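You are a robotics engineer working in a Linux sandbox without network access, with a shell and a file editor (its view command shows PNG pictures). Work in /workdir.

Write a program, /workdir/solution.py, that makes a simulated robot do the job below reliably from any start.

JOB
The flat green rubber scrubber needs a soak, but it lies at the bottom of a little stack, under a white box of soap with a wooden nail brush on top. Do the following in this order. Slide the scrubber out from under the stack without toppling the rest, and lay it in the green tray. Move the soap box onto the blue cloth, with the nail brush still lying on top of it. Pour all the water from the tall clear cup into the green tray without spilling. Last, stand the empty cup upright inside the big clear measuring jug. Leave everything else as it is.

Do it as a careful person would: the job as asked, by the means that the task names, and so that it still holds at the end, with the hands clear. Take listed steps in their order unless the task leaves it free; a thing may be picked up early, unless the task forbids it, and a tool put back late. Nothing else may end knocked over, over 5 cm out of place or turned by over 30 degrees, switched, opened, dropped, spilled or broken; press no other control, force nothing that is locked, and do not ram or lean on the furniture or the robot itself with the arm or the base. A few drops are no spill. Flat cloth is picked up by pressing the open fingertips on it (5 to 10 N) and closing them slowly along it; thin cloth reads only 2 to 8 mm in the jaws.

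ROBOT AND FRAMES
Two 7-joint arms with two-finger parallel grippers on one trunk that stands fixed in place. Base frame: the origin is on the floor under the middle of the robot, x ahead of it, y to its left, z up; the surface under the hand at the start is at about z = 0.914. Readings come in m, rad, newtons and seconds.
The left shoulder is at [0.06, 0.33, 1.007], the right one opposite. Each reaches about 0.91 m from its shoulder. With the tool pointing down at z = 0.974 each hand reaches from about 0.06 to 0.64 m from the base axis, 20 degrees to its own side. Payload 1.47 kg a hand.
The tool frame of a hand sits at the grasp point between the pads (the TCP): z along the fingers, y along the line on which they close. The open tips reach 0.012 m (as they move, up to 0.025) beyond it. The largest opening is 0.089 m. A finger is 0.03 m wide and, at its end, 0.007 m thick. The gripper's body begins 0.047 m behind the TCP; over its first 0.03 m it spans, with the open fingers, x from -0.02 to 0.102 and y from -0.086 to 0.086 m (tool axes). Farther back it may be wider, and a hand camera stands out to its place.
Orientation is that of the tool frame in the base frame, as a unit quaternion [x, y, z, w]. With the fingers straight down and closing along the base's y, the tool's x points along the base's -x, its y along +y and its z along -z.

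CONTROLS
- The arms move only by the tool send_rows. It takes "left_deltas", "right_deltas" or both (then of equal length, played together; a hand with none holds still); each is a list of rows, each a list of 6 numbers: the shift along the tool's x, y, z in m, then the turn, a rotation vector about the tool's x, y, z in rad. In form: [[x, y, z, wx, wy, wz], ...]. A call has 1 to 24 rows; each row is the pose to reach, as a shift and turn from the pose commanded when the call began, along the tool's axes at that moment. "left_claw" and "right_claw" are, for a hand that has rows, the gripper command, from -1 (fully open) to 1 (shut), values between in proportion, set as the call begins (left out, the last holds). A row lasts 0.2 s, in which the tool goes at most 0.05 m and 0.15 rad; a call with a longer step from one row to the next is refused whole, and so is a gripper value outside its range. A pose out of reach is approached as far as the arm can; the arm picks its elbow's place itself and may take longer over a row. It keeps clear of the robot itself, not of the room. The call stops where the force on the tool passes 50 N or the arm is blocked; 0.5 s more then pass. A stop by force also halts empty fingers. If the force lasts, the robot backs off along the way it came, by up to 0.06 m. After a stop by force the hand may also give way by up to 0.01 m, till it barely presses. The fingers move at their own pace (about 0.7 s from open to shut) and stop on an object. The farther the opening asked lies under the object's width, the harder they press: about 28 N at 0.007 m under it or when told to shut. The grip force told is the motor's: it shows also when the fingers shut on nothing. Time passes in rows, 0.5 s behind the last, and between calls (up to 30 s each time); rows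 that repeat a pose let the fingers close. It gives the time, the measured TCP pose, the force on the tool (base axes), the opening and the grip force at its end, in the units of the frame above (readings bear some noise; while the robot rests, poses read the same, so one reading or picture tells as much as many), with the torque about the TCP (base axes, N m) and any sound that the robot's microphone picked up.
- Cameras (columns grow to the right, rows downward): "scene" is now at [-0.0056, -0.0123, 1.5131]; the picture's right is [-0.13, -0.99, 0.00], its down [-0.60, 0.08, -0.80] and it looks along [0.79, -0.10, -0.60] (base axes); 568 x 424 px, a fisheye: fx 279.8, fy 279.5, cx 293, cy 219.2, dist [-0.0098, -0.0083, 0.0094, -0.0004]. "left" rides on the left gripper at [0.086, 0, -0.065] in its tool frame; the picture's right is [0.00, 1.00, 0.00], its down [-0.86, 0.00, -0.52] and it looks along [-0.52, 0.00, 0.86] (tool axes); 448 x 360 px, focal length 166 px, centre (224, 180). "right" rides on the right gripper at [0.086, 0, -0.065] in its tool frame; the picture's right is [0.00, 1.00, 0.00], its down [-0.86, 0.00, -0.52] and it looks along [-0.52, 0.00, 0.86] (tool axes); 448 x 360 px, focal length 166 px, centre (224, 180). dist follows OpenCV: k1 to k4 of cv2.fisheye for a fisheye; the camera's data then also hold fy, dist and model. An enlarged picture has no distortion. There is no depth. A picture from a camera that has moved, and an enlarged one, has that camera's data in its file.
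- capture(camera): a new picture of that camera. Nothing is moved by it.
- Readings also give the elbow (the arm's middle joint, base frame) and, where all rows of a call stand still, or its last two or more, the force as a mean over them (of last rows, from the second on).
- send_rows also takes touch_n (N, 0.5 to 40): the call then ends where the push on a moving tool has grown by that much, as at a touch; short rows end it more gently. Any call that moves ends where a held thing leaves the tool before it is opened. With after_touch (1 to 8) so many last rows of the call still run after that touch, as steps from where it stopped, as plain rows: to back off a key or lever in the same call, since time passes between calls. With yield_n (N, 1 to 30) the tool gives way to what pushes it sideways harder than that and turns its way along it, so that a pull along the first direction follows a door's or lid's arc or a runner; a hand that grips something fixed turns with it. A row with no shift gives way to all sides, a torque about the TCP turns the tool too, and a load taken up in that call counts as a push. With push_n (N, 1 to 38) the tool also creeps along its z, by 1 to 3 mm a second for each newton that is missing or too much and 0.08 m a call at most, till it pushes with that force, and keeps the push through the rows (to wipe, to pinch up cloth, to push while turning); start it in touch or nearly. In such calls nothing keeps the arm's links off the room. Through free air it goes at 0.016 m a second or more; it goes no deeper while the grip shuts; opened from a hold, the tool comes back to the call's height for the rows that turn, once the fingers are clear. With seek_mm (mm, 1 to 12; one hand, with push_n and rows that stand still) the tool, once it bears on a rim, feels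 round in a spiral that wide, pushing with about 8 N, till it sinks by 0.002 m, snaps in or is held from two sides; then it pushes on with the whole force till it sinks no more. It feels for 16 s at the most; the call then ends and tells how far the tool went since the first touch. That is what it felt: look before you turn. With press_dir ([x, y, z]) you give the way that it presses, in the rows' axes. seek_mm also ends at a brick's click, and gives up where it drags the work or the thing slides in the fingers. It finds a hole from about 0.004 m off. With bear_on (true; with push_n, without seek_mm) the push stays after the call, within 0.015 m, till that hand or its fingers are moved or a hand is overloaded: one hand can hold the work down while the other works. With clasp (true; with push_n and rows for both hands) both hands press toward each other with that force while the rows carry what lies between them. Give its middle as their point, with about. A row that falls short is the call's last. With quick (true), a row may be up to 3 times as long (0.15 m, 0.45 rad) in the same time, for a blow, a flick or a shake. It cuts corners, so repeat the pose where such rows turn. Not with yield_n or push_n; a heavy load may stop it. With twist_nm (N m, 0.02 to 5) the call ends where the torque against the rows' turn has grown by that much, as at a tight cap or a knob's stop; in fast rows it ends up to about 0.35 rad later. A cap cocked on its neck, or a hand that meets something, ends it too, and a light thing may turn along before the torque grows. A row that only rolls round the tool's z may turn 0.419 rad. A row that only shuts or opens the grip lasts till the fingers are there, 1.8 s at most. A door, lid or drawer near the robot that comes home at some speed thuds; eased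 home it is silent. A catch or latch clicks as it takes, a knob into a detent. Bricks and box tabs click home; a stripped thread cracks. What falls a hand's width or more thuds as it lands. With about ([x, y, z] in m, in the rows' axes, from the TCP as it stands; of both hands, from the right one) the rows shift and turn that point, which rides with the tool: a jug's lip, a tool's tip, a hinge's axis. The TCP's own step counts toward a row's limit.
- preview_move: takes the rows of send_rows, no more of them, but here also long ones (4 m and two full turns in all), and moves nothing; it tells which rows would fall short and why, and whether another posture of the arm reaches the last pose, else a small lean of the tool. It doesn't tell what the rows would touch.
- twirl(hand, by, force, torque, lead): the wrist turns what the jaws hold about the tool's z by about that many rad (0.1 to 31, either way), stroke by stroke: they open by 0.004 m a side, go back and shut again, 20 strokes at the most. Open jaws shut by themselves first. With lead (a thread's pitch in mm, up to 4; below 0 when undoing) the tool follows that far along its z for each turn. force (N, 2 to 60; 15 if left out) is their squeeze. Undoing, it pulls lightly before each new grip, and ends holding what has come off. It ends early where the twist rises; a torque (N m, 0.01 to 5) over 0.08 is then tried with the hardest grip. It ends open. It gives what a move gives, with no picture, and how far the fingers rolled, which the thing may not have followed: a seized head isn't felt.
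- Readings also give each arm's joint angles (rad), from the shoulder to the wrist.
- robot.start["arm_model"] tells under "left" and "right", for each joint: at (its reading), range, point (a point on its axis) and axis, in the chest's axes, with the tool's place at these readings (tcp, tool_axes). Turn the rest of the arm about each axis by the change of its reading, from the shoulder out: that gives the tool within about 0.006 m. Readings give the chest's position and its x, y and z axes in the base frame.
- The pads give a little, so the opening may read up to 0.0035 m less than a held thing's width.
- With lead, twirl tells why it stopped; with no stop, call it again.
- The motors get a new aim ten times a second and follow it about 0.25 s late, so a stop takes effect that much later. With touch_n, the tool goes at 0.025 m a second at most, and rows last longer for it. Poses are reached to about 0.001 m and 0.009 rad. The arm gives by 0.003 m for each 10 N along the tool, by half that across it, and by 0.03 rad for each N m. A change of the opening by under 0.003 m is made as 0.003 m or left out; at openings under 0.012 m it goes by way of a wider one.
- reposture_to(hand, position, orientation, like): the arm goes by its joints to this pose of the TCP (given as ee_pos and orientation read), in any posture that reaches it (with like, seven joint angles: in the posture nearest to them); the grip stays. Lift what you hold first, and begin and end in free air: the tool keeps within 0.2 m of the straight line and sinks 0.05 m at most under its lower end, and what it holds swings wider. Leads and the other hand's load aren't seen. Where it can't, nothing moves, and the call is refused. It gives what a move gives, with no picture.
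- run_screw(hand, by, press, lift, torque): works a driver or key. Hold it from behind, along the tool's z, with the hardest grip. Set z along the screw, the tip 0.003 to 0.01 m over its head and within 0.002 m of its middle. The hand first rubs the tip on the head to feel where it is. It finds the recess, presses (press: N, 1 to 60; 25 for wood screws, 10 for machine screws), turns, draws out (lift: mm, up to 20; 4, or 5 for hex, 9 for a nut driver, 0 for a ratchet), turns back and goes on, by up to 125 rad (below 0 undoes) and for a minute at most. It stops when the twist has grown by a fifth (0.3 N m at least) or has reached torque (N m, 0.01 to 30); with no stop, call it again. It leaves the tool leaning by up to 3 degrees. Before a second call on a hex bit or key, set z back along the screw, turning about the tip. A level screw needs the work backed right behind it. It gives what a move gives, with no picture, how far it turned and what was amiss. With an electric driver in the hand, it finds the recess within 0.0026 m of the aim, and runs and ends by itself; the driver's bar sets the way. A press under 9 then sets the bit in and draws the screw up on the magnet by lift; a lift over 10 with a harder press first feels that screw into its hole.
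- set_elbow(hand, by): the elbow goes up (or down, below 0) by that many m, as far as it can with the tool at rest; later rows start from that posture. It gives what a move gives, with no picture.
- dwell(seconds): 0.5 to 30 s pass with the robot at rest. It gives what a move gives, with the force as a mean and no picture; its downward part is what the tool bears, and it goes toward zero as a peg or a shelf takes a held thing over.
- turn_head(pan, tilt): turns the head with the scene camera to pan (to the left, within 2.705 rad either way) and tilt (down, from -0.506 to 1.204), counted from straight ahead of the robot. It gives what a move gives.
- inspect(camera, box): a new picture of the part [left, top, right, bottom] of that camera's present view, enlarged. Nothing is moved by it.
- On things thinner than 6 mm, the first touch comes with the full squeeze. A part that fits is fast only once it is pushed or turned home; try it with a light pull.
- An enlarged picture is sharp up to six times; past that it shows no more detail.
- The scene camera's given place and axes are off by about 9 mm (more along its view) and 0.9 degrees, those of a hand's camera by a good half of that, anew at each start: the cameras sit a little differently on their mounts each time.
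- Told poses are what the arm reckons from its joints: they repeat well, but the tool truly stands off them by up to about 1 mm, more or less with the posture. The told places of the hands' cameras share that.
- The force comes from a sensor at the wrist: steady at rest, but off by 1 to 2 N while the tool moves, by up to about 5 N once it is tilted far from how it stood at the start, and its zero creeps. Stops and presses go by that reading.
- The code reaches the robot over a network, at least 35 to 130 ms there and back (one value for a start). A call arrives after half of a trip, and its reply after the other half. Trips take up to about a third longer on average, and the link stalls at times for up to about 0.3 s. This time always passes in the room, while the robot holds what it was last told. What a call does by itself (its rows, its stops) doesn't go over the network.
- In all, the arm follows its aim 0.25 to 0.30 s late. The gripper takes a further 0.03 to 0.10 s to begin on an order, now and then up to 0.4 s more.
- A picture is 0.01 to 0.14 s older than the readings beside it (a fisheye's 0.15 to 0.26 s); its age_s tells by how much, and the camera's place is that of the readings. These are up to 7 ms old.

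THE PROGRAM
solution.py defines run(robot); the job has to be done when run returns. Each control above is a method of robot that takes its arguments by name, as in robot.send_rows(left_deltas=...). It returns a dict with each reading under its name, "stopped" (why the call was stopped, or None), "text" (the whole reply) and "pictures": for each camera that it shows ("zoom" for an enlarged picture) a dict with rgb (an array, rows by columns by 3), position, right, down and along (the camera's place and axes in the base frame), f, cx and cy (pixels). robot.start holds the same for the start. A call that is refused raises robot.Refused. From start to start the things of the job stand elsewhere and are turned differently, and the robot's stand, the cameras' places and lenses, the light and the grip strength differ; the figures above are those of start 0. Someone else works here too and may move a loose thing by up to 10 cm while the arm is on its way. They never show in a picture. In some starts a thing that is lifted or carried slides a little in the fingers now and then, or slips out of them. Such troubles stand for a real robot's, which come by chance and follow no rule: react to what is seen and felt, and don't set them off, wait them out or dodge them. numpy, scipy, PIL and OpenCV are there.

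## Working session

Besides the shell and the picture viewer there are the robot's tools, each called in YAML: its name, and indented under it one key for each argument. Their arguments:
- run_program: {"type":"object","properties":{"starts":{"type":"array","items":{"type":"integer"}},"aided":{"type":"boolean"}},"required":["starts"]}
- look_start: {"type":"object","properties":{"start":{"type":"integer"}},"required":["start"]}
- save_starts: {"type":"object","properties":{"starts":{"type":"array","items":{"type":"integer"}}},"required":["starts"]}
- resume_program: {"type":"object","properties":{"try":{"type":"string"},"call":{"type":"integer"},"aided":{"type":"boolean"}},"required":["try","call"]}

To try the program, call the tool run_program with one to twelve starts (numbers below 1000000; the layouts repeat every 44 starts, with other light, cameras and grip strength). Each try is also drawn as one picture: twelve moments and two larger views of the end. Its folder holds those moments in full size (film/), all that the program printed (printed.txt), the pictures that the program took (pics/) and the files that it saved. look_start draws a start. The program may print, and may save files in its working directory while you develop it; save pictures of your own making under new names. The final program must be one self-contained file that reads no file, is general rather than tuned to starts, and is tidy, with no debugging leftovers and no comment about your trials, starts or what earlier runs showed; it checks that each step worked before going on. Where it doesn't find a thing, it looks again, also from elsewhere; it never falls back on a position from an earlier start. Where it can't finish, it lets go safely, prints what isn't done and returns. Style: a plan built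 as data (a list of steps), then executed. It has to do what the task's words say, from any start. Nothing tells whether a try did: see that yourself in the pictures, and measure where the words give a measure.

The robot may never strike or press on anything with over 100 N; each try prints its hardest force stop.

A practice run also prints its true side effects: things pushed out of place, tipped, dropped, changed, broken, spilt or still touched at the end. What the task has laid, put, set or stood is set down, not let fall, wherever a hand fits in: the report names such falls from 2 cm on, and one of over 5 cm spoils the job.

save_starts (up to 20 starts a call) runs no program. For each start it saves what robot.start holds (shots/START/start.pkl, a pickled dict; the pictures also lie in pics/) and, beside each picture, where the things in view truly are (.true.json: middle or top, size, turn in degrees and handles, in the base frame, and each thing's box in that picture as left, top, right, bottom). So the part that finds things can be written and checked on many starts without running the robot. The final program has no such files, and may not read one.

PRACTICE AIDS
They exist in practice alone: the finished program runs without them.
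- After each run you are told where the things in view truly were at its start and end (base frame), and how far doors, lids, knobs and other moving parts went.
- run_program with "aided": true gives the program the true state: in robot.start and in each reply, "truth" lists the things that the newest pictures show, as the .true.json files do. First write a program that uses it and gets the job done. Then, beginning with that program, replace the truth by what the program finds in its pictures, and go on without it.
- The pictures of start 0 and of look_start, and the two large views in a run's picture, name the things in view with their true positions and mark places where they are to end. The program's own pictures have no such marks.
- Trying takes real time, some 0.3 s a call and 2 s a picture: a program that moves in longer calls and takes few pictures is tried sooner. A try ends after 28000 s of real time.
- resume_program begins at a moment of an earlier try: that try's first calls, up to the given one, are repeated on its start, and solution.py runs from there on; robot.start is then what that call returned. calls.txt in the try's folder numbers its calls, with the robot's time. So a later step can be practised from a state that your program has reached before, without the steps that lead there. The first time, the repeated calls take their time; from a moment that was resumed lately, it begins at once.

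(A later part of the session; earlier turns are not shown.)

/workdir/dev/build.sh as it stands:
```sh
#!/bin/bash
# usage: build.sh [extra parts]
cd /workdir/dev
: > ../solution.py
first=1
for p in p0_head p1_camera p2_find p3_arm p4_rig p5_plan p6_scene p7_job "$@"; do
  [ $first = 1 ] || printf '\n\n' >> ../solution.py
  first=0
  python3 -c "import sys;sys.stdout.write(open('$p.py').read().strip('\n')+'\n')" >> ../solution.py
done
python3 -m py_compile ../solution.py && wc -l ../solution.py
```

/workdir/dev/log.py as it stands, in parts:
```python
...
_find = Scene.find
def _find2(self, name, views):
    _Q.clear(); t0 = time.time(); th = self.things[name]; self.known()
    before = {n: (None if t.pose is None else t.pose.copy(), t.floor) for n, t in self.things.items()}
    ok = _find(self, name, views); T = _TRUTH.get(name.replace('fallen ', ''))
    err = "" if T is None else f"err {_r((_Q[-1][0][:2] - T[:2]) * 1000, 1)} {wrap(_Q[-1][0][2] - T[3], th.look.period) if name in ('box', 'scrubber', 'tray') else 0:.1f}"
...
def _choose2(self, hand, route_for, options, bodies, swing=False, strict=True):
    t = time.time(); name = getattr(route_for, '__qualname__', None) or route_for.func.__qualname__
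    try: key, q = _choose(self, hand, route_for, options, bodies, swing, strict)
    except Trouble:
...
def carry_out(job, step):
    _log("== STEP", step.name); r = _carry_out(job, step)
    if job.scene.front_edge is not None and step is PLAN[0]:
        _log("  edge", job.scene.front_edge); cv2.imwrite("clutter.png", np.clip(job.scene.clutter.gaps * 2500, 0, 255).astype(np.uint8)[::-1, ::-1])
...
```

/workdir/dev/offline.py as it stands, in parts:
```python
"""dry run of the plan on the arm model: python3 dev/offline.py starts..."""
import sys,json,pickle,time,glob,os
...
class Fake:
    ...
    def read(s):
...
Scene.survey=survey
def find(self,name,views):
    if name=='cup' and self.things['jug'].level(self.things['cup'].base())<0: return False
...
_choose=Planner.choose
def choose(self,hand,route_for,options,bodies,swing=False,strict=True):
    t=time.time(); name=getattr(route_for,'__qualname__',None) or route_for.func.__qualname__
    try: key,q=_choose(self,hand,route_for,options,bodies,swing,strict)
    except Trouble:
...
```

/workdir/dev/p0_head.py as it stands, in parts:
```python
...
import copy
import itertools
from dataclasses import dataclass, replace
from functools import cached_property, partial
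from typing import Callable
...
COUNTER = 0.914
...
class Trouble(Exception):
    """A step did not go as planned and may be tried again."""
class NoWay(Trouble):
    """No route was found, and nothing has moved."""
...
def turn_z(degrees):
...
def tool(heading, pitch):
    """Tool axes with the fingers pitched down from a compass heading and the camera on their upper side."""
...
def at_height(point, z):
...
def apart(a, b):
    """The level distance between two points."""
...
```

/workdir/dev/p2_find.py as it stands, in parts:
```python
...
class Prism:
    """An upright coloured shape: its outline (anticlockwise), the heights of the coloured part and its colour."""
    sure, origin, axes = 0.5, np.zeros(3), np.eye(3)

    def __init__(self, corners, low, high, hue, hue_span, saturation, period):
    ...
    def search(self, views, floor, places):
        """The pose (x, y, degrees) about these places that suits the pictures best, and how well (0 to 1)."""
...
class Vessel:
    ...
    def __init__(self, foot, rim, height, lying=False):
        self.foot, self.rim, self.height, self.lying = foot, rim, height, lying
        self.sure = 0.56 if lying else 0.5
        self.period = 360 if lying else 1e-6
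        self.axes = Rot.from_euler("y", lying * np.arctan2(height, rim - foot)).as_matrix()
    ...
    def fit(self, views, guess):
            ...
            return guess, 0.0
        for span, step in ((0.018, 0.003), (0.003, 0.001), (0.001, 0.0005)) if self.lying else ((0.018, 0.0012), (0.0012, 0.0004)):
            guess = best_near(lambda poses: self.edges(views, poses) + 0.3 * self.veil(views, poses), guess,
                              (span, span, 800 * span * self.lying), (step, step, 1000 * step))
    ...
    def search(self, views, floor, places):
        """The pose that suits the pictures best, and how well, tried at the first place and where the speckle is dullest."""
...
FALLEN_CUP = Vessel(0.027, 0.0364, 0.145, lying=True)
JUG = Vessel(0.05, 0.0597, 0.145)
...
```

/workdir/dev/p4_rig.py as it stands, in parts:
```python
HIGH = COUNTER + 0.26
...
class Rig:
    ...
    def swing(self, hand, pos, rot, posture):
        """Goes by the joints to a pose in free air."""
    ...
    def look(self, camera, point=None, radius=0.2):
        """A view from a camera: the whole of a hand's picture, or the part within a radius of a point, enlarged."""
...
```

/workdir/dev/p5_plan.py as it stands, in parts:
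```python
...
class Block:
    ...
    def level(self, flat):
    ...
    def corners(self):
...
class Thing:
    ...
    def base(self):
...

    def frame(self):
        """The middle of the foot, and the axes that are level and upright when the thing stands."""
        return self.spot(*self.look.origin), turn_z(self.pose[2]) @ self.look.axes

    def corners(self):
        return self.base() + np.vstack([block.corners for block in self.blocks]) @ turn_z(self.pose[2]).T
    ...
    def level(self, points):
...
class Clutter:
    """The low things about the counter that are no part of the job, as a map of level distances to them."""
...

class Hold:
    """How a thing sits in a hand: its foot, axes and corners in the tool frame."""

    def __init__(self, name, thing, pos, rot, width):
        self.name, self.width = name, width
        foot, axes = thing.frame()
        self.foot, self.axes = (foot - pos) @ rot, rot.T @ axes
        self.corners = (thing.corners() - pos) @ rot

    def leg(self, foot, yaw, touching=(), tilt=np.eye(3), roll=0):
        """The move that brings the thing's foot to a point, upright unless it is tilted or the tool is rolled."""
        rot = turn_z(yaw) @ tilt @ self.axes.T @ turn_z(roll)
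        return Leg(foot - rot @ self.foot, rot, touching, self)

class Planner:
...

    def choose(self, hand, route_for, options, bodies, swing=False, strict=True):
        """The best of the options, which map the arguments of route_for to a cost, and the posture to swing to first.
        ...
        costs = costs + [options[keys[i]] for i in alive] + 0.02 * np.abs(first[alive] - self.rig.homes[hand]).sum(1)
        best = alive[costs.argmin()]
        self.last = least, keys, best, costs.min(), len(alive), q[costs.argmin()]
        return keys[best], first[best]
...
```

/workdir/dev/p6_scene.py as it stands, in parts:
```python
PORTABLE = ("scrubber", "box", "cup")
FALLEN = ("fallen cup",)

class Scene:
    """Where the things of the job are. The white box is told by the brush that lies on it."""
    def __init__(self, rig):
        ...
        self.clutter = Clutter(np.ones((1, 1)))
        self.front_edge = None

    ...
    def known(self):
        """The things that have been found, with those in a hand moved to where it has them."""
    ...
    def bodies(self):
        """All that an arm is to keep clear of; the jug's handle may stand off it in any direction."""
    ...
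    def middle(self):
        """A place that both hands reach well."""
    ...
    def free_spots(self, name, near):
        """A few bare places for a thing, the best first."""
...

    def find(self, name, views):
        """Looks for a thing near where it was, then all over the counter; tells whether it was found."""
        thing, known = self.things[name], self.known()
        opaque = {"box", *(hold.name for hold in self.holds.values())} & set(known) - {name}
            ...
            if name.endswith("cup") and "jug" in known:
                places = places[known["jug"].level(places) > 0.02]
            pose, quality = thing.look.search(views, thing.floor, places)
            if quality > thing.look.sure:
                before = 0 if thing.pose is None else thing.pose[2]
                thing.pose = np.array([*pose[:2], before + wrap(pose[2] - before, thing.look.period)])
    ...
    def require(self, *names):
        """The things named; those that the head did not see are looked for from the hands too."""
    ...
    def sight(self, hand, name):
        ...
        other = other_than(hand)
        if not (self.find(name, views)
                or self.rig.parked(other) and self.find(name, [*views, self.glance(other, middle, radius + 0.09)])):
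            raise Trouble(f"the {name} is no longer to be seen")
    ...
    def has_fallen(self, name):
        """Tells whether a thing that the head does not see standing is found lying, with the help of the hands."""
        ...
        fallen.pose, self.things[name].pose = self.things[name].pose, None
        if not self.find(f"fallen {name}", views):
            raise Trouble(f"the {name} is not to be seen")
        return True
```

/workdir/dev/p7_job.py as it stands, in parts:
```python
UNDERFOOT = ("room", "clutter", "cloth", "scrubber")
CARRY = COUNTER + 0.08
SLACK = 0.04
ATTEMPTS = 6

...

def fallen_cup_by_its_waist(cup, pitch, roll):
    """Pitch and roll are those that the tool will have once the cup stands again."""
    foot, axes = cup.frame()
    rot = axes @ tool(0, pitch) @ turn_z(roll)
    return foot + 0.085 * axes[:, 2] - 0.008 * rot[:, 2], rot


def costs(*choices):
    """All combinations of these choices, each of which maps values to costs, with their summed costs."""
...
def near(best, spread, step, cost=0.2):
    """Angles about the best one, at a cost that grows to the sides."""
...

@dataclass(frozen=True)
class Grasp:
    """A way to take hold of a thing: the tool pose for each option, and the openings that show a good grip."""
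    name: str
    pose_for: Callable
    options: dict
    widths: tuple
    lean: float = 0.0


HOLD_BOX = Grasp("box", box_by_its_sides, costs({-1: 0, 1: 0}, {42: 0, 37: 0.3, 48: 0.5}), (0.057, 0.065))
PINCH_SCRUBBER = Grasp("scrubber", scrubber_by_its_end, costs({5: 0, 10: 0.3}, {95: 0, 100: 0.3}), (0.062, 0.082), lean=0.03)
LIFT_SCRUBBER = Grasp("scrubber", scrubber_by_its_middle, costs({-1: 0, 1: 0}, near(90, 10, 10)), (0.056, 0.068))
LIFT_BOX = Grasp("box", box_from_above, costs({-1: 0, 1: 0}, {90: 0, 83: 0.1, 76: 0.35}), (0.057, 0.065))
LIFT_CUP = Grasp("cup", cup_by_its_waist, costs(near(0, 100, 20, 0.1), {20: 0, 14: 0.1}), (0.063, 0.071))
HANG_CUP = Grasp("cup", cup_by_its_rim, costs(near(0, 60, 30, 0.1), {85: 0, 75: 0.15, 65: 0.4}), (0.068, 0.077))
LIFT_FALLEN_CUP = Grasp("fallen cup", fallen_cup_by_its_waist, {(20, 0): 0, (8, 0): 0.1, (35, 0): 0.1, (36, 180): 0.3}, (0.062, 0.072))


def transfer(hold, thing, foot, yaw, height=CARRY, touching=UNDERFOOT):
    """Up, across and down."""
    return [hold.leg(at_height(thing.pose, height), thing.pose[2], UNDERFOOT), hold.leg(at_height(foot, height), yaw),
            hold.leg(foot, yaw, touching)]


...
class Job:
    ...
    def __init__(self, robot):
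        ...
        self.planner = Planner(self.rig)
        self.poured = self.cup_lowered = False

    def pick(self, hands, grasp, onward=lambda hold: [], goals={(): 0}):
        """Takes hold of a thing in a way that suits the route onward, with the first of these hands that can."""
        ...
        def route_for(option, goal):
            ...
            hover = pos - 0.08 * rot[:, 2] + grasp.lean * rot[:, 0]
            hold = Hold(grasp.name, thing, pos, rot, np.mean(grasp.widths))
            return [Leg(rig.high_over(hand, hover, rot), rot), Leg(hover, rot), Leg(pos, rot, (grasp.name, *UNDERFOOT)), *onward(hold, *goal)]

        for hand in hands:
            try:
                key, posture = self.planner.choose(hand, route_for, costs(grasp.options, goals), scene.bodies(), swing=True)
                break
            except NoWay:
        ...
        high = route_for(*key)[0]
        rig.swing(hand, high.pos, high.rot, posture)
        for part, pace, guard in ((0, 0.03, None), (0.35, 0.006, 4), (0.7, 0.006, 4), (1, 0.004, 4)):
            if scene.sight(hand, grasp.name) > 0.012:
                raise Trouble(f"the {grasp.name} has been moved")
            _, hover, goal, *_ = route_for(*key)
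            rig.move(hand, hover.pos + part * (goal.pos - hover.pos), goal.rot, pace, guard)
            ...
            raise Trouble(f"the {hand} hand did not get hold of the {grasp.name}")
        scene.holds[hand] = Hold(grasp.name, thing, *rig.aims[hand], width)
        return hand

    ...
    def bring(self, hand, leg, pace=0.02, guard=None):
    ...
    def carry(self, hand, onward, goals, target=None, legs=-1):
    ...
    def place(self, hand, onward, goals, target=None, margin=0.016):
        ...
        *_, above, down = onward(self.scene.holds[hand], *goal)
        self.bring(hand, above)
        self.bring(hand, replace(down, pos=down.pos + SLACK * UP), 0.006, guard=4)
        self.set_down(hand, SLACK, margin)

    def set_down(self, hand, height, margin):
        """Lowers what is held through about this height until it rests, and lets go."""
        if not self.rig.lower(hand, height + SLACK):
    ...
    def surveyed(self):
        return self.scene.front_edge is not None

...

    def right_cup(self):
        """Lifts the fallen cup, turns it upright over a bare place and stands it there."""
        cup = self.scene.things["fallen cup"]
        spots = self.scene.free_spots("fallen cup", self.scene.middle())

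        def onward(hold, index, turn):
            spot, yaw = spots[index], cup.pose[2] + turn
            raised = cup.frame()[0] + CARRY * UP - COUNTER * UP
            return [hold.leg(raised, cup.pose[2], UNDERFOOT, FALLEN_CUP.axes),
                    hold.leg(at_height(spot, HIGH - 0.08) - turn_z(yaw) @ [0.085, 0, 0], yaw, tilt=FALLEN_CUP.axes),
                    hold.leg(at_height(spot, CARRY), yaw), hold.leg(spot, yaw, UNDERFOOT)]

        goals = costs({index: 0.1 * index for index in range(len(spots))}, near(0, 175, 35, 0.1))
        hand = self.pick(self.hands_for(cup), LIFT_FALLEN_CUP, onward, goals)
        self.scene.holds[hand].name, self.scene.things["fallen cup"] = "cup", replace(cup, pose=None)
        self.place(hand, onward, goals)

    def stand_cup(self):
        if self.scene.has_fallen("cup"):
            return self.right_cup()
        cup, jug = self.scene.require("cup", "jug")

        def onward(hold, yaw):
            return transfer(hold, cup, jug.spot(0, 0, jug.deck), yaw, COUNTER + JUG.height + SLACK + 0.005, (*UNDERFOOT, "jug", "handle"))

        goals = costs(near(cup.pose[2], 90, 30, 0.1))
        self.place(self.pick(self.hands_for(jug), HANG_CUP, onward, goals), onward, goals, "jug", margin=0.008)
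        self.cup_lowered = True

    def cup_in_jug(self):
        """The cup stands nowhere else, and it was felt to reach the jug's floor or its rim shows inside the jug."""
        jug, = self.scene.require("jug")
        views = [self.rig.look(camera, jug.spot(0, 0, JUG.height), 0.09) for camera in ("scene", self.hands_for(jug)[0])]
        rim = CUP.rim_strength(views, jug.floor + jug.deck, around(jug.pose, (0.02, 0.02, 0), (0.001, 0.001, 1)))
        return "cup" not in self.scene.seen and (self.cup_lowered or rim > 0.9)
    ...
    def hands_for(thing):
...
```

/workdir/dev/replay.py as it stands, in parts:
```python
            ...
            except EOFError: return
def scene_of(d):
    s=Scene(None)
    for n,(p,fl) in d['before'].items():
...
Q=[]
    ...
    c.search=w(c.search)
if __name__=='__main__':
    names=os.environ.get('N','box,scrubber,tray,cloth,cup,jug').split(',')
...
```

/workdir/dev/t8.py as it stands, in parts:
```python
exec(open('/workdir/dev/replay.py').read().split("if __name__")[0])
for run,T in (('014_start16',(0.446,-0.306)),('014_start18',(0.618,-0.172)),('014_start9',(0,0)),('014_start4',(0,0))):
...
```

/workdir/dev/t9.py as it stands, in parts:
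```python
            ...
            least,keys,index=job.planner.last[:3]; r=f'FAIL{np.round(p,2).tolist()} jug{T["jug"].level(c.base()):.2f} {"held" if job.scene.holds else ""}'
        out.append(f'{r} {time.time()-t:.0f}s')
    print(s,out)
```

View /workdir/tmp/a.png

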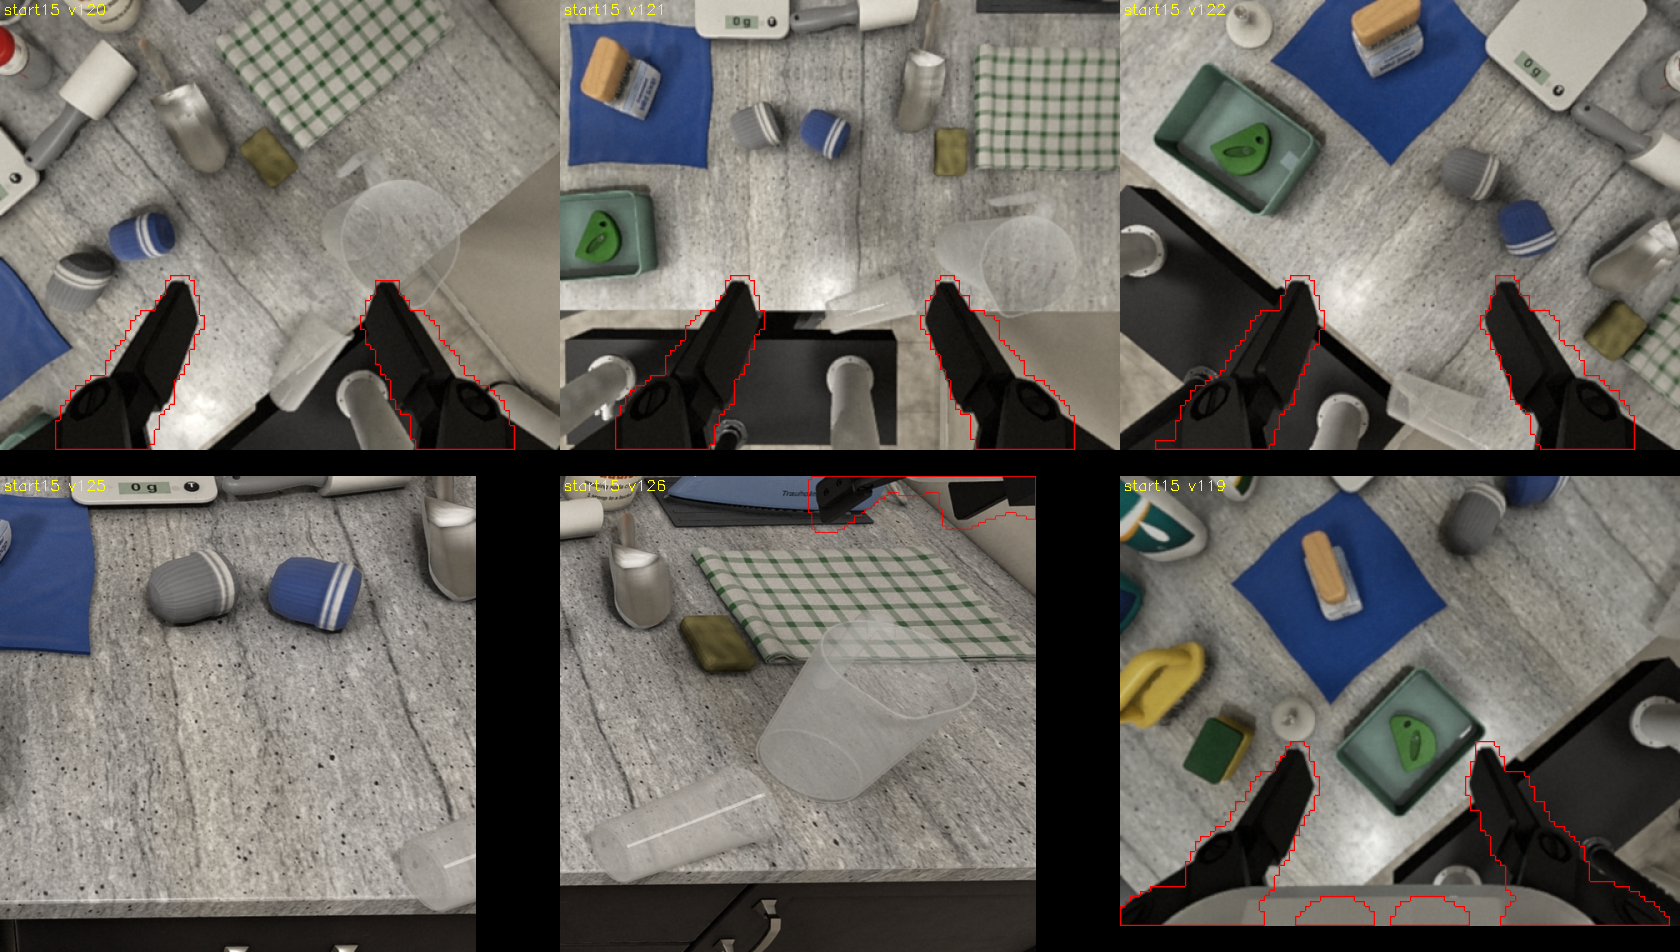

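```bash
cd /workdir; python3 - <<'E'
s=open('dev/p2_find.py').read()
s=s.replace('''        for span, step in ((0.018, 0.003), (0.003, 0.001), (0.001, 0.0005)) if self.lying else ((0.018, 0.0012), (0.0012, 0.0004)):
''','''        for span, step in [(0.018, 0.003)] * 2 + [(0.003, 0.001)] if self.lying else [(0.018, 0.0012), (0.0012, 0.0004)]:
''')
open('dev/p2_find.py','w').write(s)
s=open('dev/p6_scene.py').read()
s=s.replace('''                places = places[known["jug"].level(places) > 0.02]
            pose, quality = thing.look.search(views, thing.floor, places)
            if quality > thing.look.sure:
''','''                places = places[(known["jug"].level(places) > 0.02) & (self.clutter.level(places) > 0) & (places[:, 0] > self.front_edge)]
            pose, quality = thing.look.search(views, thing.floor, places)
            unmoved = thing.pose is not None and apart(pose, thing.pose) < 0.004
            if quality > thing.look.sure * (0.7 if unmoved else 1):
''')
s=s.replace("self.front_edge = None","self.front_edge = 0.0")
s=s.replace('''        if not self.find(f"fallen {name}", views):
''','''        if not (self.find(f"fallen {name}", views[-4:]) or self.find(f"fallen {name}", views)):
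''')
open('dev/p6_scene.py','w').write(s)
s=open('dev/p7_job.py').read()
s=s.replace("return self.scene.front_edge is not None","return self.scene.front_edge > 0")
open('dev/p7_job.py','w').write(s)
s=open('dev/log.py').read()
s=s.replace("job.scene.front_edge is not None and","job.scene.front_edge and")
open('dev/log.py','w').write(s)
s=open('dev/replay.py').read()
s=s.replace("def scene_of(d):\n    s=Scene(None)","""def scene_of(d,run=None):
    s=Scene(None)
    if run:
        s.clutter=Clutter(cv2.imread(f'/workdir/runs/{run}/clutter.png',0)[::-1,::-1]/2500); s.front_edge=float([l for l in open(f'/workdir/runs/{run}/log.txt') if l.startswith('  edge')][0].split()[1])""")
open('dev/replay.py','w').write(s)
E
cat > dev/t10.py <<'E'
exec(open('/workdir/dev/replay.py').read().split("if __name__")[0])
for run in sys.argv[1:]:
    last=None
    for d in finds(run):
        T=d['truth'].get('cup')
        if T is None or T[4]<45 or d['name']!='cup' or len(d['views'])!=10 or (last is not None and apart(last,T)<0.005): continue
        last=T; s=scene_of(d,run); V=[loadview(run,n) for n in d['views']]
        for views in (V[-4:],):
            s.things['fallen cup'].pose=d['before']['cup'][0]; Q.clear(); t=time.time()
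            ok=s.find('fallen cup',views); print(run,len(views),ok,np.round(Q[-1][0],3),[round(float(q[1]),2) for q in Q],'truth',np.round(T,3),f'{time.time()-t:.0f}s')
E
python3 dev/t10.py 014_start16 014_start18 019_start16 021_start14 021_start10 021_start15
```

```text
014_start16 4 True [  0.446  -0.308 -46.968] [0.64] truth [  0.446  -0.306   0.946 130.     86.   ] 8s
014_start18 4 True [ 6.18000e-01 -1.72000e-01  3.17131e+02] [0.93] truth [  0.618  -0.172   0.946 144.     86.   ] 4s
019_start16 4 False [ 6.08e-01 -1.07e-01  1.94e+02] [0.47] truth [ 5.52e-01 -1.20e-01  9.46e-01  1.76e+02  8.60e+01] 9s
021_start14 4 True [ 0.587 -0.077 48.232] [0.77] truth [ 5.86e-01 -7.60e-02  9.46e-01  2.22e+02  8.60e+01] 4s
021_start10 4 True [  0.526  -0.317 282.005] [0.68] truth [  0.526  -0.316   0.946 265.     86.   ] 7s
021_start15 4 True [ 5.29000e-01 -1.83000e-01  3.16147e+02] [0.83] truth [  0.527  -0.183   0.946 -40.     86.   ] 5s
021_start15 4 True [  0.348  -0.35  289.   ] [0.5, 0.67] truth [  0.346  -0.35    0.946 103.     86.   ] 15s
```

```bash
cd /workdir; python3 - <<'E'
import re
def sub(f,*pairs):
    s=open(f).read()
    for a,b in pairs:
        assert s.count(a)==1,(f,a,s.count(a))
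        s=s.replace(a,b)
    open(f,'w').write(s)
sub('dev/p0_head.py',("import itertools\n","import itertools\nfrom collections import Counter\n"))
sub('dev/p2_find.py',("    sure, origin, axes = 0.5, np.zeros(3), np.eye(3)\n","    sure = 0.5\n"))
sub('dev/p5_plan.py',('''    def frame(self):
        """The middle of the foot, and the axes that are level and upright when the thing stands."""
        return self.spot(*self.look.origin), turn_z(self.pose[2]) @ self.look.axes

''',''),
('''class Hold:
    """How a thing sits in a hand: its foot, axes and corners in the tool frame."""

    def __init__(self, name, thing, pos, rot, width):
        self.name, self.width = name, width
        foot, axes = thing.frame()
        self.foot, self.axes = (foot - pos) @ rot, rot.T @ axes
        self.corners = (thing.corners() - pos) @ rot
''','''@dataclass(frozen=True)
class Hold:
    """How a thing sits in a hand: its foot, axes and corners in the tool frame, and the opening on it."""
    name: str
    foot: np.ndarray
    axes: np.ndarray
    corners: np.ndarray
    width: float

    @classmethod
    def of(cls, name, thing, pos, rot, width):
        return cls(name, (thing.base() - pos) @ rot, rot.T @ turn_z(thing.pose[2]), (thing.corners() - pos) @ rot, width)
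'''),
('''    def leg(self, foot, yaw, touching=(), tilt=np.eye(3), roll=0):
        """The move that brings the thing's foot to a point, upright unless it is tilted or the tool is rolled."""
        rot = turn_z(yaw) @ tilt @ self.axes.T @ turn_z(roll)
''','''    def leg(self, foot, yaw, touching=(), roll=0):
        """The move that brings the thing's foot to a point, level unless the tool is rolled."""
        rot = turn_z(yaw) @ self.axes.T @ turn_z(roll)
'''),
("swing=False, strict=True):","swing=False, strict=True, limit=np.inf):"),
('''        best = alive[costs.argmin()]
''','''        if costs.min() > limit:
            raise NoWay(f"too little room for the {hand} hand")
        best = alive[costs.argmin()]
'''))
sub('dev/p6_scene.py',('''    def find(self, name, views):
        """Looks for a thing near where it was, then all over the counter; tells whether it was found."""
''','''    def find(self, name, views, just_seen=False):
        """Looks for a thing near where it was, then all over the counter; tells whether it was found.

        For a thing that was just seen, a fainter fit will do if it is at the same place."""
'''),
('''            pose, quality = thing.look.search(views, thing.floor, places)
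            unmoved = thing.pose is not None and apart(pose, thing.pose) < 0.004
            if quality > thing.look.sure * (0.7 if unmoved else 1):
''','''            pose, quality = thing.look.search(views, thing.floor, places) if len(places) else (middle, 0)
            if quality > thing.look.sure * (0.65 if just_seen and apart(pose, thing.pose) < 0.004 else 1):
'''),
("if not (self.find(name, views)\n","if not (self.find(name, views, just_seen=True)\n"))
sub('dev/p7_job.py',("ATTEMPTS = 6","ATTEMPTS = 10"),
('''def fallen_cup_by_its_waist(cup, pitch, roll):
    """Pitch and roll are those that the tool will have once the cup stands again."""
    foot, axes = cup.frame()
    rot = axes @ tool(0, pitch) @ turn_z(roll)
    return foot + 0.085 * axes[:, 2] - 0.008 * rot[:, 2], rot
''','''def fallen_cup_by_its_side(cup, pitch, roll, height=0.085):
    """Pitch, roll and height are those that the tool would have with the cup standing."""
    axes = turn_z(cup.pose[2]) @ FALLEN_CUP.axes
    rot = axes @ tool(0, pitch) @ turn_z(roll)
    return cup.spot(*FALLEN_CUP.origin) + height * axes[:, 2] - 0.008 * rot[:, 2], rot


def as_standing(hold):
    """A hold on the fallen cup, told from the foot and the axes that it stands by."""
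    return replace(hold, foot=hold.foot + hold.axes @ FALLEN_CUP.origin, axes=hold.axes @ FALLEN_CUP.axes)
'''),
("{85: 0, 75: 0.15, 65: 0.4}","{90: 0, 82: 0.3, 70: 0.6}"),
('''LIFT_FALLEN_CUP = Grasp("fallen cup", fallen_cup_by_its_waist, {(20, 0): 0, (8, 0): 0.1, (35, 0): 0.1, (36, 180): 0.3}, (0.062, 0.072))
''','''RAISE_FALLEN_CUP = Grasp("fallen cup", fallen_cup_by_its_side, {(20, 0): 0, (8, 0): 0.1, (35, 0): 0.1, (36, 180): 0.3}, (0.062, 0.072))
FETCH_FALLEN_CUP = Grasp("fallen cup", fallen_cup_by_its_side,
                         costs(near(0, 50, 25), {0: 0, 180: 0}, {0.075: 0, 0.05: 0.1, 0.1: 0.1, 0.03: 0.3}), (0.056, 0.073))
'''),
('''        self.poured = self.cup_lowered = False
''','''        self.misses = Counter()
        self.poured = self.cup_lowered = False
'''),
("goals={(): 0}):","goals={(): 0}, limit=np.inf):"),
("hold = Hold(grasp.name, thing, pos, rot, np.mean(grasp.widths))","hold = Hold.of(grasp.name, thing, pos, rot, np.mean(grasp.widths))"),
('''        for hand in hands:
            try:
                key, posture = self.planner.choose(hand, route_for, costs(grasp.options, goals), scene.bodies(), swing=True)
''','''        options = {option: cost + self.misses[grasp.pose_for, option] for option, cost in grasp.options.items()}
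        for hand in hands:
            try:
                key, posture = self.planner.choose(hand, route_for, costs(options, goals), scene.bodies(), swing=True, limit=limit)
'''),
('''        rig.swing(hand, high.pos, high.rot, posture)
''','''        self.misses[grasp.pose_for, key[0]] += 1
        rig.swing(hand, high.pos, high.rot, posture)
'''),
('''> 0.012:
                raise Trouble(f"the {grasp.name} has been moved")''','''> 0.012:
                self.misses.clear()
                raise Trouble(f"the {grasp.name} has been moved")'''),
('''        scene.holds[hand] = Hold(grasp.name, thing, *rig.aims[hand], width)
''','''        scene.holds[hand] = Hold.of(grasp.name, thing, *rig.aims[hand], width)
        del self.misses[grasp.pose_for, key[0]]
'''))
s=open('dev/p7_job.py').read()
i=s.index('    def right_cup'); j=s.index('        goals = costs(near(cup.pose[2], 90, 30, 0.1))\n        self.place(self.pick(self.hands_for(jug)')
s=s[:i]+'''    def right_cup(self):
        """Stands the fallen cup up on a bare place; where it lies in a tight one, it is only laid in the open."""
        scene, cup = self.scene, self.scene.things["fallen cup"]
        spots = scene.free_spots("fallen cup", scene.middle())

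        def onward(hold, index, turn):
            spot, yaw = spots[index], cup.pose[2] + turn
            return [hold.leg(at_height(cup.pose, CARRY), cup.pose[2], UNDERFOOT), hold.leg(at_height(spot, HIGH - 0.11), yaw),
                    as_standing(hold).leg(at_height(spot, CARRY), yaw), as_standing(hold).leg(spot, yaw, UNDERFOOT)]

        goals = costs({index: 0.1 * index for index in range(len(spots))}, near(0, 175, 35, 0.1))
        in_the_open = any(apart(cup.pose, spot) < 0.02 for spot in spots)
        try:
            hand = self.pick(self.hands_for(cup), RAISE_FALLEN_CUP, onward, goals, np.inf if in_the_open else 1.2)
        except NoWay:
            return self.put_aside(self.pick(self.hands_for(cup), FETCH_FALLEN_CUP), scene.middle())
        down = onward(scene.holds[hand], *self.carry(hand, onward, goals))[-1]
        scene.holds[hand], cup.pose = replace(down.hold, name="cup"), None
        self.land(hand, down)

    def stand_cup(self):
        """The cup goes at the usual height as far as the jug's side, and only there up and over the rim."""
        if self.scene.has_fallen("cup"):
            return self.right_cup()
        cup, jug = self.scene.require("cup", "jug")

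        def onward(hold, yaw):
            goal, low, high = jug.spot(0, 0, jug.deck), max(CARRY, cup.floor), COUNTER + JUG.height + SLACK + 0.005
            beside = goal + min(0.17 / apart(cup.pose, goal), 1) * (cup.base() - goal)
            return [hold.leg(at_height(cup.pose, low), cup.pose[2], UNDERFOOT), hold.leg(at_height(beside, low), yaw),
                    hold.leg(at_height(beside, high), yaw), hold.leg(at_height(goal, high), yaw),
                    hold.leg(goal, yaw, (*UNDERFOOT, "jug", "handle"))]

'''+s[j:]
open('dev/p7_job.py','w').write(s)
sub('dev/p7_job.py',('''        self.bring(hand, above)
        self.bring(hand, replace(''','''        self.bring(hand, above)
        self.land(hand, down, margin)

    def land(self, hand, down, margin=0.016):
        """Comes down to a little above the end of a leg, and from there feels the way."""
        self.bring(hand, replace('''),
('''def transfer(hold, thing, foot, yaw, height=CARRY, touching=UNDERFOOT):
    """Up, across and down."""
    return [hold.leg(at_height(thing.pose, height), thing.pose[2], UNDERFOOT), hold.leg(at_height(foot, height), yaw),
            hold.leg(foot, yaw, touching)]
''','''def transfer(hold, thing, foot, yaw):
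    """Up, across and down."""
    return [hold.leg(at_height(thing.pose, CARRY), thing.pose[2], UNDERFOOT), hold.leg(at_height(foot, CARRY), yaw),
            hold.leg(foot, yaw, UNDERFOOT)]
'''))
for f in ('dev/log.py','dev/offline.py'):
    s=open(f).read()
    s=s.replace("swing=False, strict=True)","swing=False, strict=True, limit=np.inf)").replace("bodies, swing, strict)","bodies, swing, strict, limit)").replace("swing=False,strict=True)","swing=False,strict=True,limit=np.inf)").replace("bodies,swing,strict)","bodies,swing,strict,limit)")
    s=s.replace("def _find2(self, name, views):","def _find2(self, name, views, **kw):").replace("_find(self, name, views)","_find(self, name, views, **kw)").replace("def find(self,name,views):","def find(self,name,views,**kw):")
    open(f,'w').write(s)
E
cat dev/t9.py
```

```text
"""feasibility of righting a fallen cup"""
import os; os.environ['V']='0'
exec(open('/workdir/dev/offline.py').read().split("if __name__")[0])
Planner.choose=_choose
rng=np.random.default_rng(int(sys.argv[1]))
for s in map(int,sys.argv[2:]):
    CUR=layout(s); EDGE=CUR[0]['box'][0]-0.2; out=[]
    for k in range(8):
        job=Job(Fake(pickle.load(open(f'/workdir/shots/{s}/start.pkl','rb')))); job.survey(); T=job.scene.things
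        T['box'].pose=T['cloth'].pose.copy(); T['box'].floor=COUNTER; T['scrubber'].pose=T['tray'].pose.copy(); T['cup'].pose=None
        c=T['fallen cup']
        while True:
            t=rng.uniform(0,0.8); c.pose=np.r_[job.scene.middle()*(1-t)+T['jug'].pose[:2]*t+rng.normal(0,0.07,2),rng.uniform(-180,180)]
            if min(b.level(c.corners()).min() for n,b in job.scene.bodies().items() if n in('jug','tray','clutter'))>0.002 and T['jug'].level(c.base())>0.03 and c.corners()[:,0].min()>EDGE-0.02: break
        p=c.pose.copy(); t=time.time()
        try: job.right_cup(); r='ok'
        except Trouble as e:
            least,keys,index=job.planner.last[:3]; r=f'FAIL{np.round(p,2).tolist()} jug{T["jug"].level(c.base()):.2f} {"held" if job.scene.holds else ""}'
        out.append(f'{r} {time.time()-t:.0f}s')
    print(s,out)
```

```bash
cd /workdir; python3 - <<'E'
s=open('dev/p7_job.py').read()
s=s.replace('''        def onward(hold, index, turn):
            spot, yaw = spots[index], cup.pose[2] + turn
''','''        def onward(hold, index, yaw):
            spot = spots[index]
''').replace("near(0, 175, 35, 0.1))","near(cup.pose[2], 175, 35, 0.1))")
open('dev/p7_job.py','w').write(s)
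s=open('dev/t9.py').read()
s=s.replace("try: job.right_cup(); r='ok'","""try:
            job.right_cup(); r='ok'
            if T['cup'].pose is None: r='shift'; job.right_cup(); r+='+ok' if T['cup'].pose is not None else '+again'""").replace("r=f'FAIL","r=f'FAIL {e} leg{index}")
open('dev/t9.py','w').write(s)
E
(python3 dev/t9.py 1 0 2 4 13 > tmp/a.txt 2>&1 & python3 dev/t9.py 2 8 14 16 18 > tmp/b.txt 2>&1; wait); cat tmp/a.txt tmp/b.txt | cut -c1-400
```

```text
0 ['ok 18s', 'ok 11s', 'ok 9s', 'ok 10s', 'ok 8s', 'ok 10s', 'shift+ok 16s', 'ok 11s']
2 ['shift+ok 19s', 'ok 10s', 'ok 10s', 'ok 11s', 'ok 11s', 'ok 11s', 'ok 10s', 'ok 15s']
4 ['ok 13s', 'ok 9s', 'shift+ok 28s', 'shift+ok 22s', 'shift+ok 24s', 'shift+ok 20s', 'shift+ok 19s', 'ok 9s']
13 ['FAIL no clear way for the left hand leg1[0.35, -0.31, -152.25] jug0.04  6s', 'ok 8s', 'ok 9s', 'shift+ok 23s', 'ok 9s', 'ok 8s', 'ok 9s', 'ok 7s']
8 ['ok 17s', 'ok 12s', 'ok 10s', 'ok 8s', 'shift+ok 26s', 'shift+ok 28s', 'shift+ok 17s', 'shift+ok 16s']
14 ['ok 8s', 'ok 12s', 'ok 11s', 'ok 7s', 'ok 9s', 'ok 11s', 'ok 8s', 'ok 15s']
16 ['ok 10s', 'shift+ok 26s', 'ok 6s', 'ok 9s', 'shift+ok 33s', 'shift+ok 28s', 'ok 8s', 'ok 9s']
18 ['shift+ok 26s', 'shift+ok 27s', 'shift+ok 16s', 'ok 9s', 'ok 10s', 'ok 7s', 'shift+ok 19s', 'shift+ok 30s']
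```

```bash
cd /workdir; dev/build.sh log r2; sed -n '280,286p' runs/021_start10/calls.txt; sed -n '300,310p' runs/021_start15/calls.txt
```

```text
1650 ../solution.py
280 475.4 s send_rows
281 476.6 s send_rows
282 477.6 s dwell
283 480.0 s reposture_to
284 481.0 s dwell
285 481.1 s inspect
286 481.2 s inspect
300 520.5 s send_rows
301 521.7 s send_rows
302 522.7 s dwell
303 525.5 s send_rows
304 527.7 s send_rows
305 529.9 s reposture_to
306 530.9 s dwell
307 531.0 s inspect
308 531.1 s inspect
309 531.2 s inspect
310 531.3 s inspect
```

resume_program:
  try: "021_start10"
  call: 283
  aided: true

```text
start 10: the program crashed; ended at 759 s after 147 calls; force stops 0; side effects: rinse cup is still touched; picture: runs/022_start10/film.png
truly, at the start (base frame, m): silicone scrubber middle [0.55, -0.149, 0.921], turned -90.0 degrees; peg tray top [0.5, 0.117, 0.918], turned 73.0 degrees; soap box middle [0.559, -0.155, 0.944], turned -90.0 degrees; face cloth middle [0.781, 0.078, 0.917], its own corners [[0.646, 0.216, 0.918], [0.643, -0.046, 0.917], [0.908, -0.054, 0.916], [0.912, 0.209, 0.919]], 100% lying open; tall plastic cup middle [0.485, 0.327, 0.987], turned 136.0 degrees; peg tray middle [0.5, 0.117, 0.934], turned 73.0 degrees; jug top [0.462, -0.442, 0.918], turned 12.0 degrees; nail brush middle [0.559, -0.155, 0.978], turned -90.0 degrees
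truly, at the end (base frame, m): silicone scrubber middle [0.503, 0.116, 0.925], turned -91.0 degrees; peg tray top [0.5, 0.117, 0.918], turned 73.0 degrees; soap box middle [0.732, 0.075, 0.936], turned -12.0 degrees; face cloth middle [0.781, 0.078, 0.917], its own corners [[0.646, 0.216, 0.918], [0.643, -0.046, 0.917], [0.908, -0.054, 0.916], [0.912, 0.209, 0.919]], 100% lying open; tall plastic cup middle [0.511, -0.12, 1.026], turned 112.0 degrees; peg tray middle [0.5, 0.117, 0.934], turned 73.0 degrees; striped sport socks middle [0.71, -0.15, 0.941]; striped sport socks middle [0.7, -0.27, 0.941]; nail brush middle [0.732, 0.076, 0.97], turned -11.0 degrees; top drawer middle [0.594, -0.22, 0.769], slid to 0.0 (shut 0.0, open 0.42); measuring jug middle [0.476, -0.439, 0.986], turned 12.0 degrees; sponge middle [0.71, 0.4, 0.93]; sink stopper middle [0.67, 0.28, 0.928], turned -90.0 degrees; kitchen scale tare button middle [0.904, -0.175, 0.933], slid to -0.0 (shut 0.0, open 0.002); worn sponge middle [0.674, -0.505, 0.925]
truly, parts that move: tumble dryer program dial turns from 0 (shut) to 315 (open) degrees: 0 at the start, 0 to 0 on the way, 0 at the end; tumble dryer water tank slides from 0 (shut) to 200 (open) mm: 0 at the start, 0 to 0 on the way, 0 at the end; top drawer slides from 0 (shut) to 420 (open) mm: 0 at the start, 0 to 0 on the way, 0 at the end; middle drawer slides from 0 (shut) to 420 (open) mm: 0 at the start, 0 to 0 on the way, 0 at the end; spray bottle trigger turns from 0 (shut) to 20 (open) degrees: -0 at the start, -0 to -0 on the way, -0 at the end; kitchen scale tare button slides from 0 (shut) to 2 (open) mm: -0 at the start, -0 to -0 on the way, -0 at the end
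Traceback (most recent call last):
  File "solution.py", line 1553, in run
    if not carry_out(job, step):
           ~~~~~~~~~^^^^^^^^^^^
  File "solution.py", line 1644, in carry_out
    _log("== STEP", step.name); r = _carry_out(job, step)
                                    ~~~~~~~~~~^^^^^^^^^^^
  File "solution.py", line 1541, in carry_out
    attempt(job, step.act, step.name)
    ~~~~~~~^^^^^^^^^^^^^^^^^^^^^^^^^^
  File "solution.py", line 1532, in attempt
    return action(job) in (None, True)
           ~~~~~~^^^^^
  File "solution.py", line 1486, in stand_cup
    return self.right_cup()
           ~~~~~~~~~~~~~~^^
  File "solution.py", line 1481, in right_cup
    self.land(hand, down)
    ~~~~~~~~~^^^^^^^^^^^^
  File "solution.py", line 1280, in land
    self.bring(hand, replace(down, pos=down.pos + SLACK * UP), 0.006, guard=4)
    ~~~~~~~~~~^^^^^^^^^^^^^^^^^^^^^^^^^^^^^^^^^^^^^^^^^^^^^^^^^^^^^^^^^^^^^^^^
  File "solution.py", line 1257, in bring
    self.rig.move(hand, leg.pos, leg.rot, pace, guard)
    ~~~~~~~~~~~~~^^^^^^^^^^^^^^^^^^^^^^^^^^^^^^^^^^^^^
  File "solution.py", line 684, in move
    if self.follow(hand, between(start, end, (1 - np.cos(np.pi * np.arange(1, count + 1) / count)) / 2), guard):
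       ~~~~~~~~~~~^^^^^^^^^^^^^^^^^^^^^^^^^^^^^^^^^^^^^^^^^^^^^^^^^^^^^^^^^^^^^^^^^^^^^^^^^^^^^^^^^^^^^^^^^^^^^
  File "solution.py", line 670, in follow
    stopped = self.call("send_rows", **{f"{hand}_deltas": rows}, **({"touch_n": touch} if touch else {}))["stopped"]
              ~~~~~~~~~^^^^^^^^^^^^^^^^^^^^^^^^^^^^^^^^^^^^^^^^^^^^^^^^^^^^^^^^^^^^^^^^^^^^^^^^^^^^^^^^^^
  File "solution.py", line 1581, in _call2
    if not hasattr(hold, "rel"): hold.rel = (_PREV.get(n, v)[:3] - _PREV.get(hh, self.pose(hh))[0]) @ _PREV.get(hh, self.pose(hh))[1]
                                 ^^^^^^^^
  File "<string>", line 19, in __setattr__
dataclasses.FrozenInstanceError: cannot assign to field 'rel'
```

resume_program:
  try: "021_start15"
  call: 310
  aided: true

```text
start 15: the program crashed; ended at 830 s after 147 calls; force stops 0; side effects: rinse cup is still touched; picture: runs/023_start15/film.png
truly, at the start (base frame, m): silicone scrubber middle [0.5, -0.149, 0.921], turned -90.0 degrees; peg tray top [0.465, 0.151, 0.918], turned -86.0 degrees; soap box middle [0.509, -0.155, 0.944], turned -90.0 degrees; face cloth middle [0.731, 0.078, 0.917], its own corners [[0.596, 0.216, 0.918], [0.593, -0.046, 0.917], [0.858, -0.054, 0.916], [0.862, 0.209, 0.919]], 100% lying open; tall plastic cup middle [0.52, 0.39, 0.987], turned -60.0 degrees; peg tray middle [0.465, 0.151, 0.934], turned -86.0 degrees; jug top [0.443, -0.533, 0.918], turned -24.0 degrees; nail brush middle [0.509, -0.155, 0.978], turned -90.0 degrees; sink stopper middle [0.62, 0.28, 0.928], turned -90.0 degrees; striped sport socks middle [0.66, -0.15, 0.941]; striped sport socks middle [0.65, -0.27, 0.941]
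truly, at the end (base frame, m): silicone scrubber middle [0.464, 0.152, 0.925], turned -90.0 degrees; peg tray top [0.465, 0.151, 0.918], turned -86.0 degrees; soap box middle [0.734, 0.078, 0.936], turned -21.0 degrees; face cloth middle [0.731, 0.078, 0.917], its own corners [[0.596, 0.216, 0.918], [0.593, -0.046, 0.917], [0.858, -0.054, 0.916], [0.862, 0.209, 0.919]], 100% lying open; tall plastic cup middle [0.465, -0.12, 1.027], turned -36.0 degrees; peg tray middle [0.465, 0.151, 0.934], turned -86.0 degrees; jug top [0.443, -0.533, 0.918], turned -24.0 degrees; striped sport socks middle [0.66, -0.15, 0.941]; striped sport socks middle [0.652, -0.271, 0.941]; top drawer middle [0.544, -0.22, 0.769], slid to 0.0 (shut 0.0, open 0.42); nail brush middle [0.734, 0.078, 0.97], turned -21.0 degrees; sponge middle [0.66, 0.4, 0.93]; sink stopper middle [0.62, 0.28, 0.928], turned -90.0 degrees; kitchen scale tare button middle [0.854, -0.175, 0.933], slid to -0.0 (shut 0.0, open 0.002); measuring jug middle [0.456, -0.539, 0.986], turned -24.0 degrees; scrubbing brush middle [0.79, 0.383, 0.956], turned -82.0 degrees
truly, parts that move: tumble dryer program dial turns from 0 (shut) to 315 (open) degrees: 0 at the start, 0 to 0 on the way, 0 at the end; tumble dryer water tank slides from 0 (shut) to 200 (open) mm: 0 at the start, 0 to 0 on the way, 0 at the end; top drawer slides from 0 (shut) to 420 (open) mm: 0 at the start, 0 to 0 on the way, 0 at the end; spray bottle trigger turns from 0 (shut) to 20 (open) degrees: -0 at the start, -0 to -0 on the way, -0 at the end; kitchen scale tare button slides from 0 (shut) to 2 (open) mm: -0 at the start, -0 to -0 on the way, -0 at the end
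Traceback (most recent call last):
  File "solution.py", line 1553, in run
    if not carry_out(job, step):
           ~~~~~~~~~^^^^^^^^^^^
  File "solution.py", line 1644, in carry_out
    _log("== STEP", step.name); r = _carry_out(job, step)
                                    ~~~~~~~~~~^^^^^^^^^^^
  File "solution.py", line 1541, in carry_out
    attempt(job, step.act, step.name)
    ~~~~~~~^^^^^^^^^^^^^^^^^^^^^^^^^^
  File "solution.py", line 1532, in attempt
    return action(job) in (None, True)
           ~~~~~~^^^^^
  File "solution.py", line 1486, in stand_cup
    return self.right_cup()
           ~~~~~~~~~~~~~~^^
  File "solution.py", line 1481, in right_cup
    self.land(hand, down)
    ~~~~~~~~~^^^^^^^^^^^^
  File "solution.py", line 1280, in land
    self.bring(hand, replace(down, pos=down.pos + SLACK * UP), 0.006, guard=4)
    ~~~~~~~~~~^^^^^^^^^^^^^^^^^^^^^^^^^^^^^^^^^^^^^^^^^^^^^^^^^^^^^^^^^^^^^^^^
  File "solution.py", line 1257, in bring
    self.rig.move(hand, leg.pos, leg.rot, pace, guard)
    ~~~~~~~~~~~~~^^^^^^^^^^^^^^^^^^^^^^^^^^^^^^^^^^^^^
  File "solution.py", line 684, in move
    if self.follow(hand, between(start, end, (1 - np.cos(np.pi * np.arange(1, count + 1) / count)) / 2), guard):
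       ~~~~~~~~~~~^^^^^^^^^^^^^^^^^^^^^^^^^^^^^^^^^^^^^^^^^^^^^^^^^^^^^^^^^^^^^^^^^^^^^^^^^^^^^^^^^^^^^^^^^^^^^
  File "solution.py", line 670, in follow
    stopped = self.call("send_rows", **{f"{hand}_deltas": rows}, **({"touch_n": touch} if touch else {}))["stopped"]
              ~~~~~~~~~^^^^^^^^^^^^^^^^^^^^^^^^^^^^^^^^^^^^^^^^^^^^^^^^^^^^^^^^^^^^^^^^^^^^^^^^^^^^^^^^^^
  File "solution.py", line 1581, in _call2
    if not hasattr(hold, "rel"): hold.rel = (_PREV.get(n, v)[:3] - _PREV.get(hh, self.pose(hh))[0]) @ _PREV.get(hh, self.pose(hh))[1]
                                 ^^^^^^^^
  File "<string>", line 19, in __setattr__
dataclasses.FrozenInstanceError: cannot assign to field 'rel'
```

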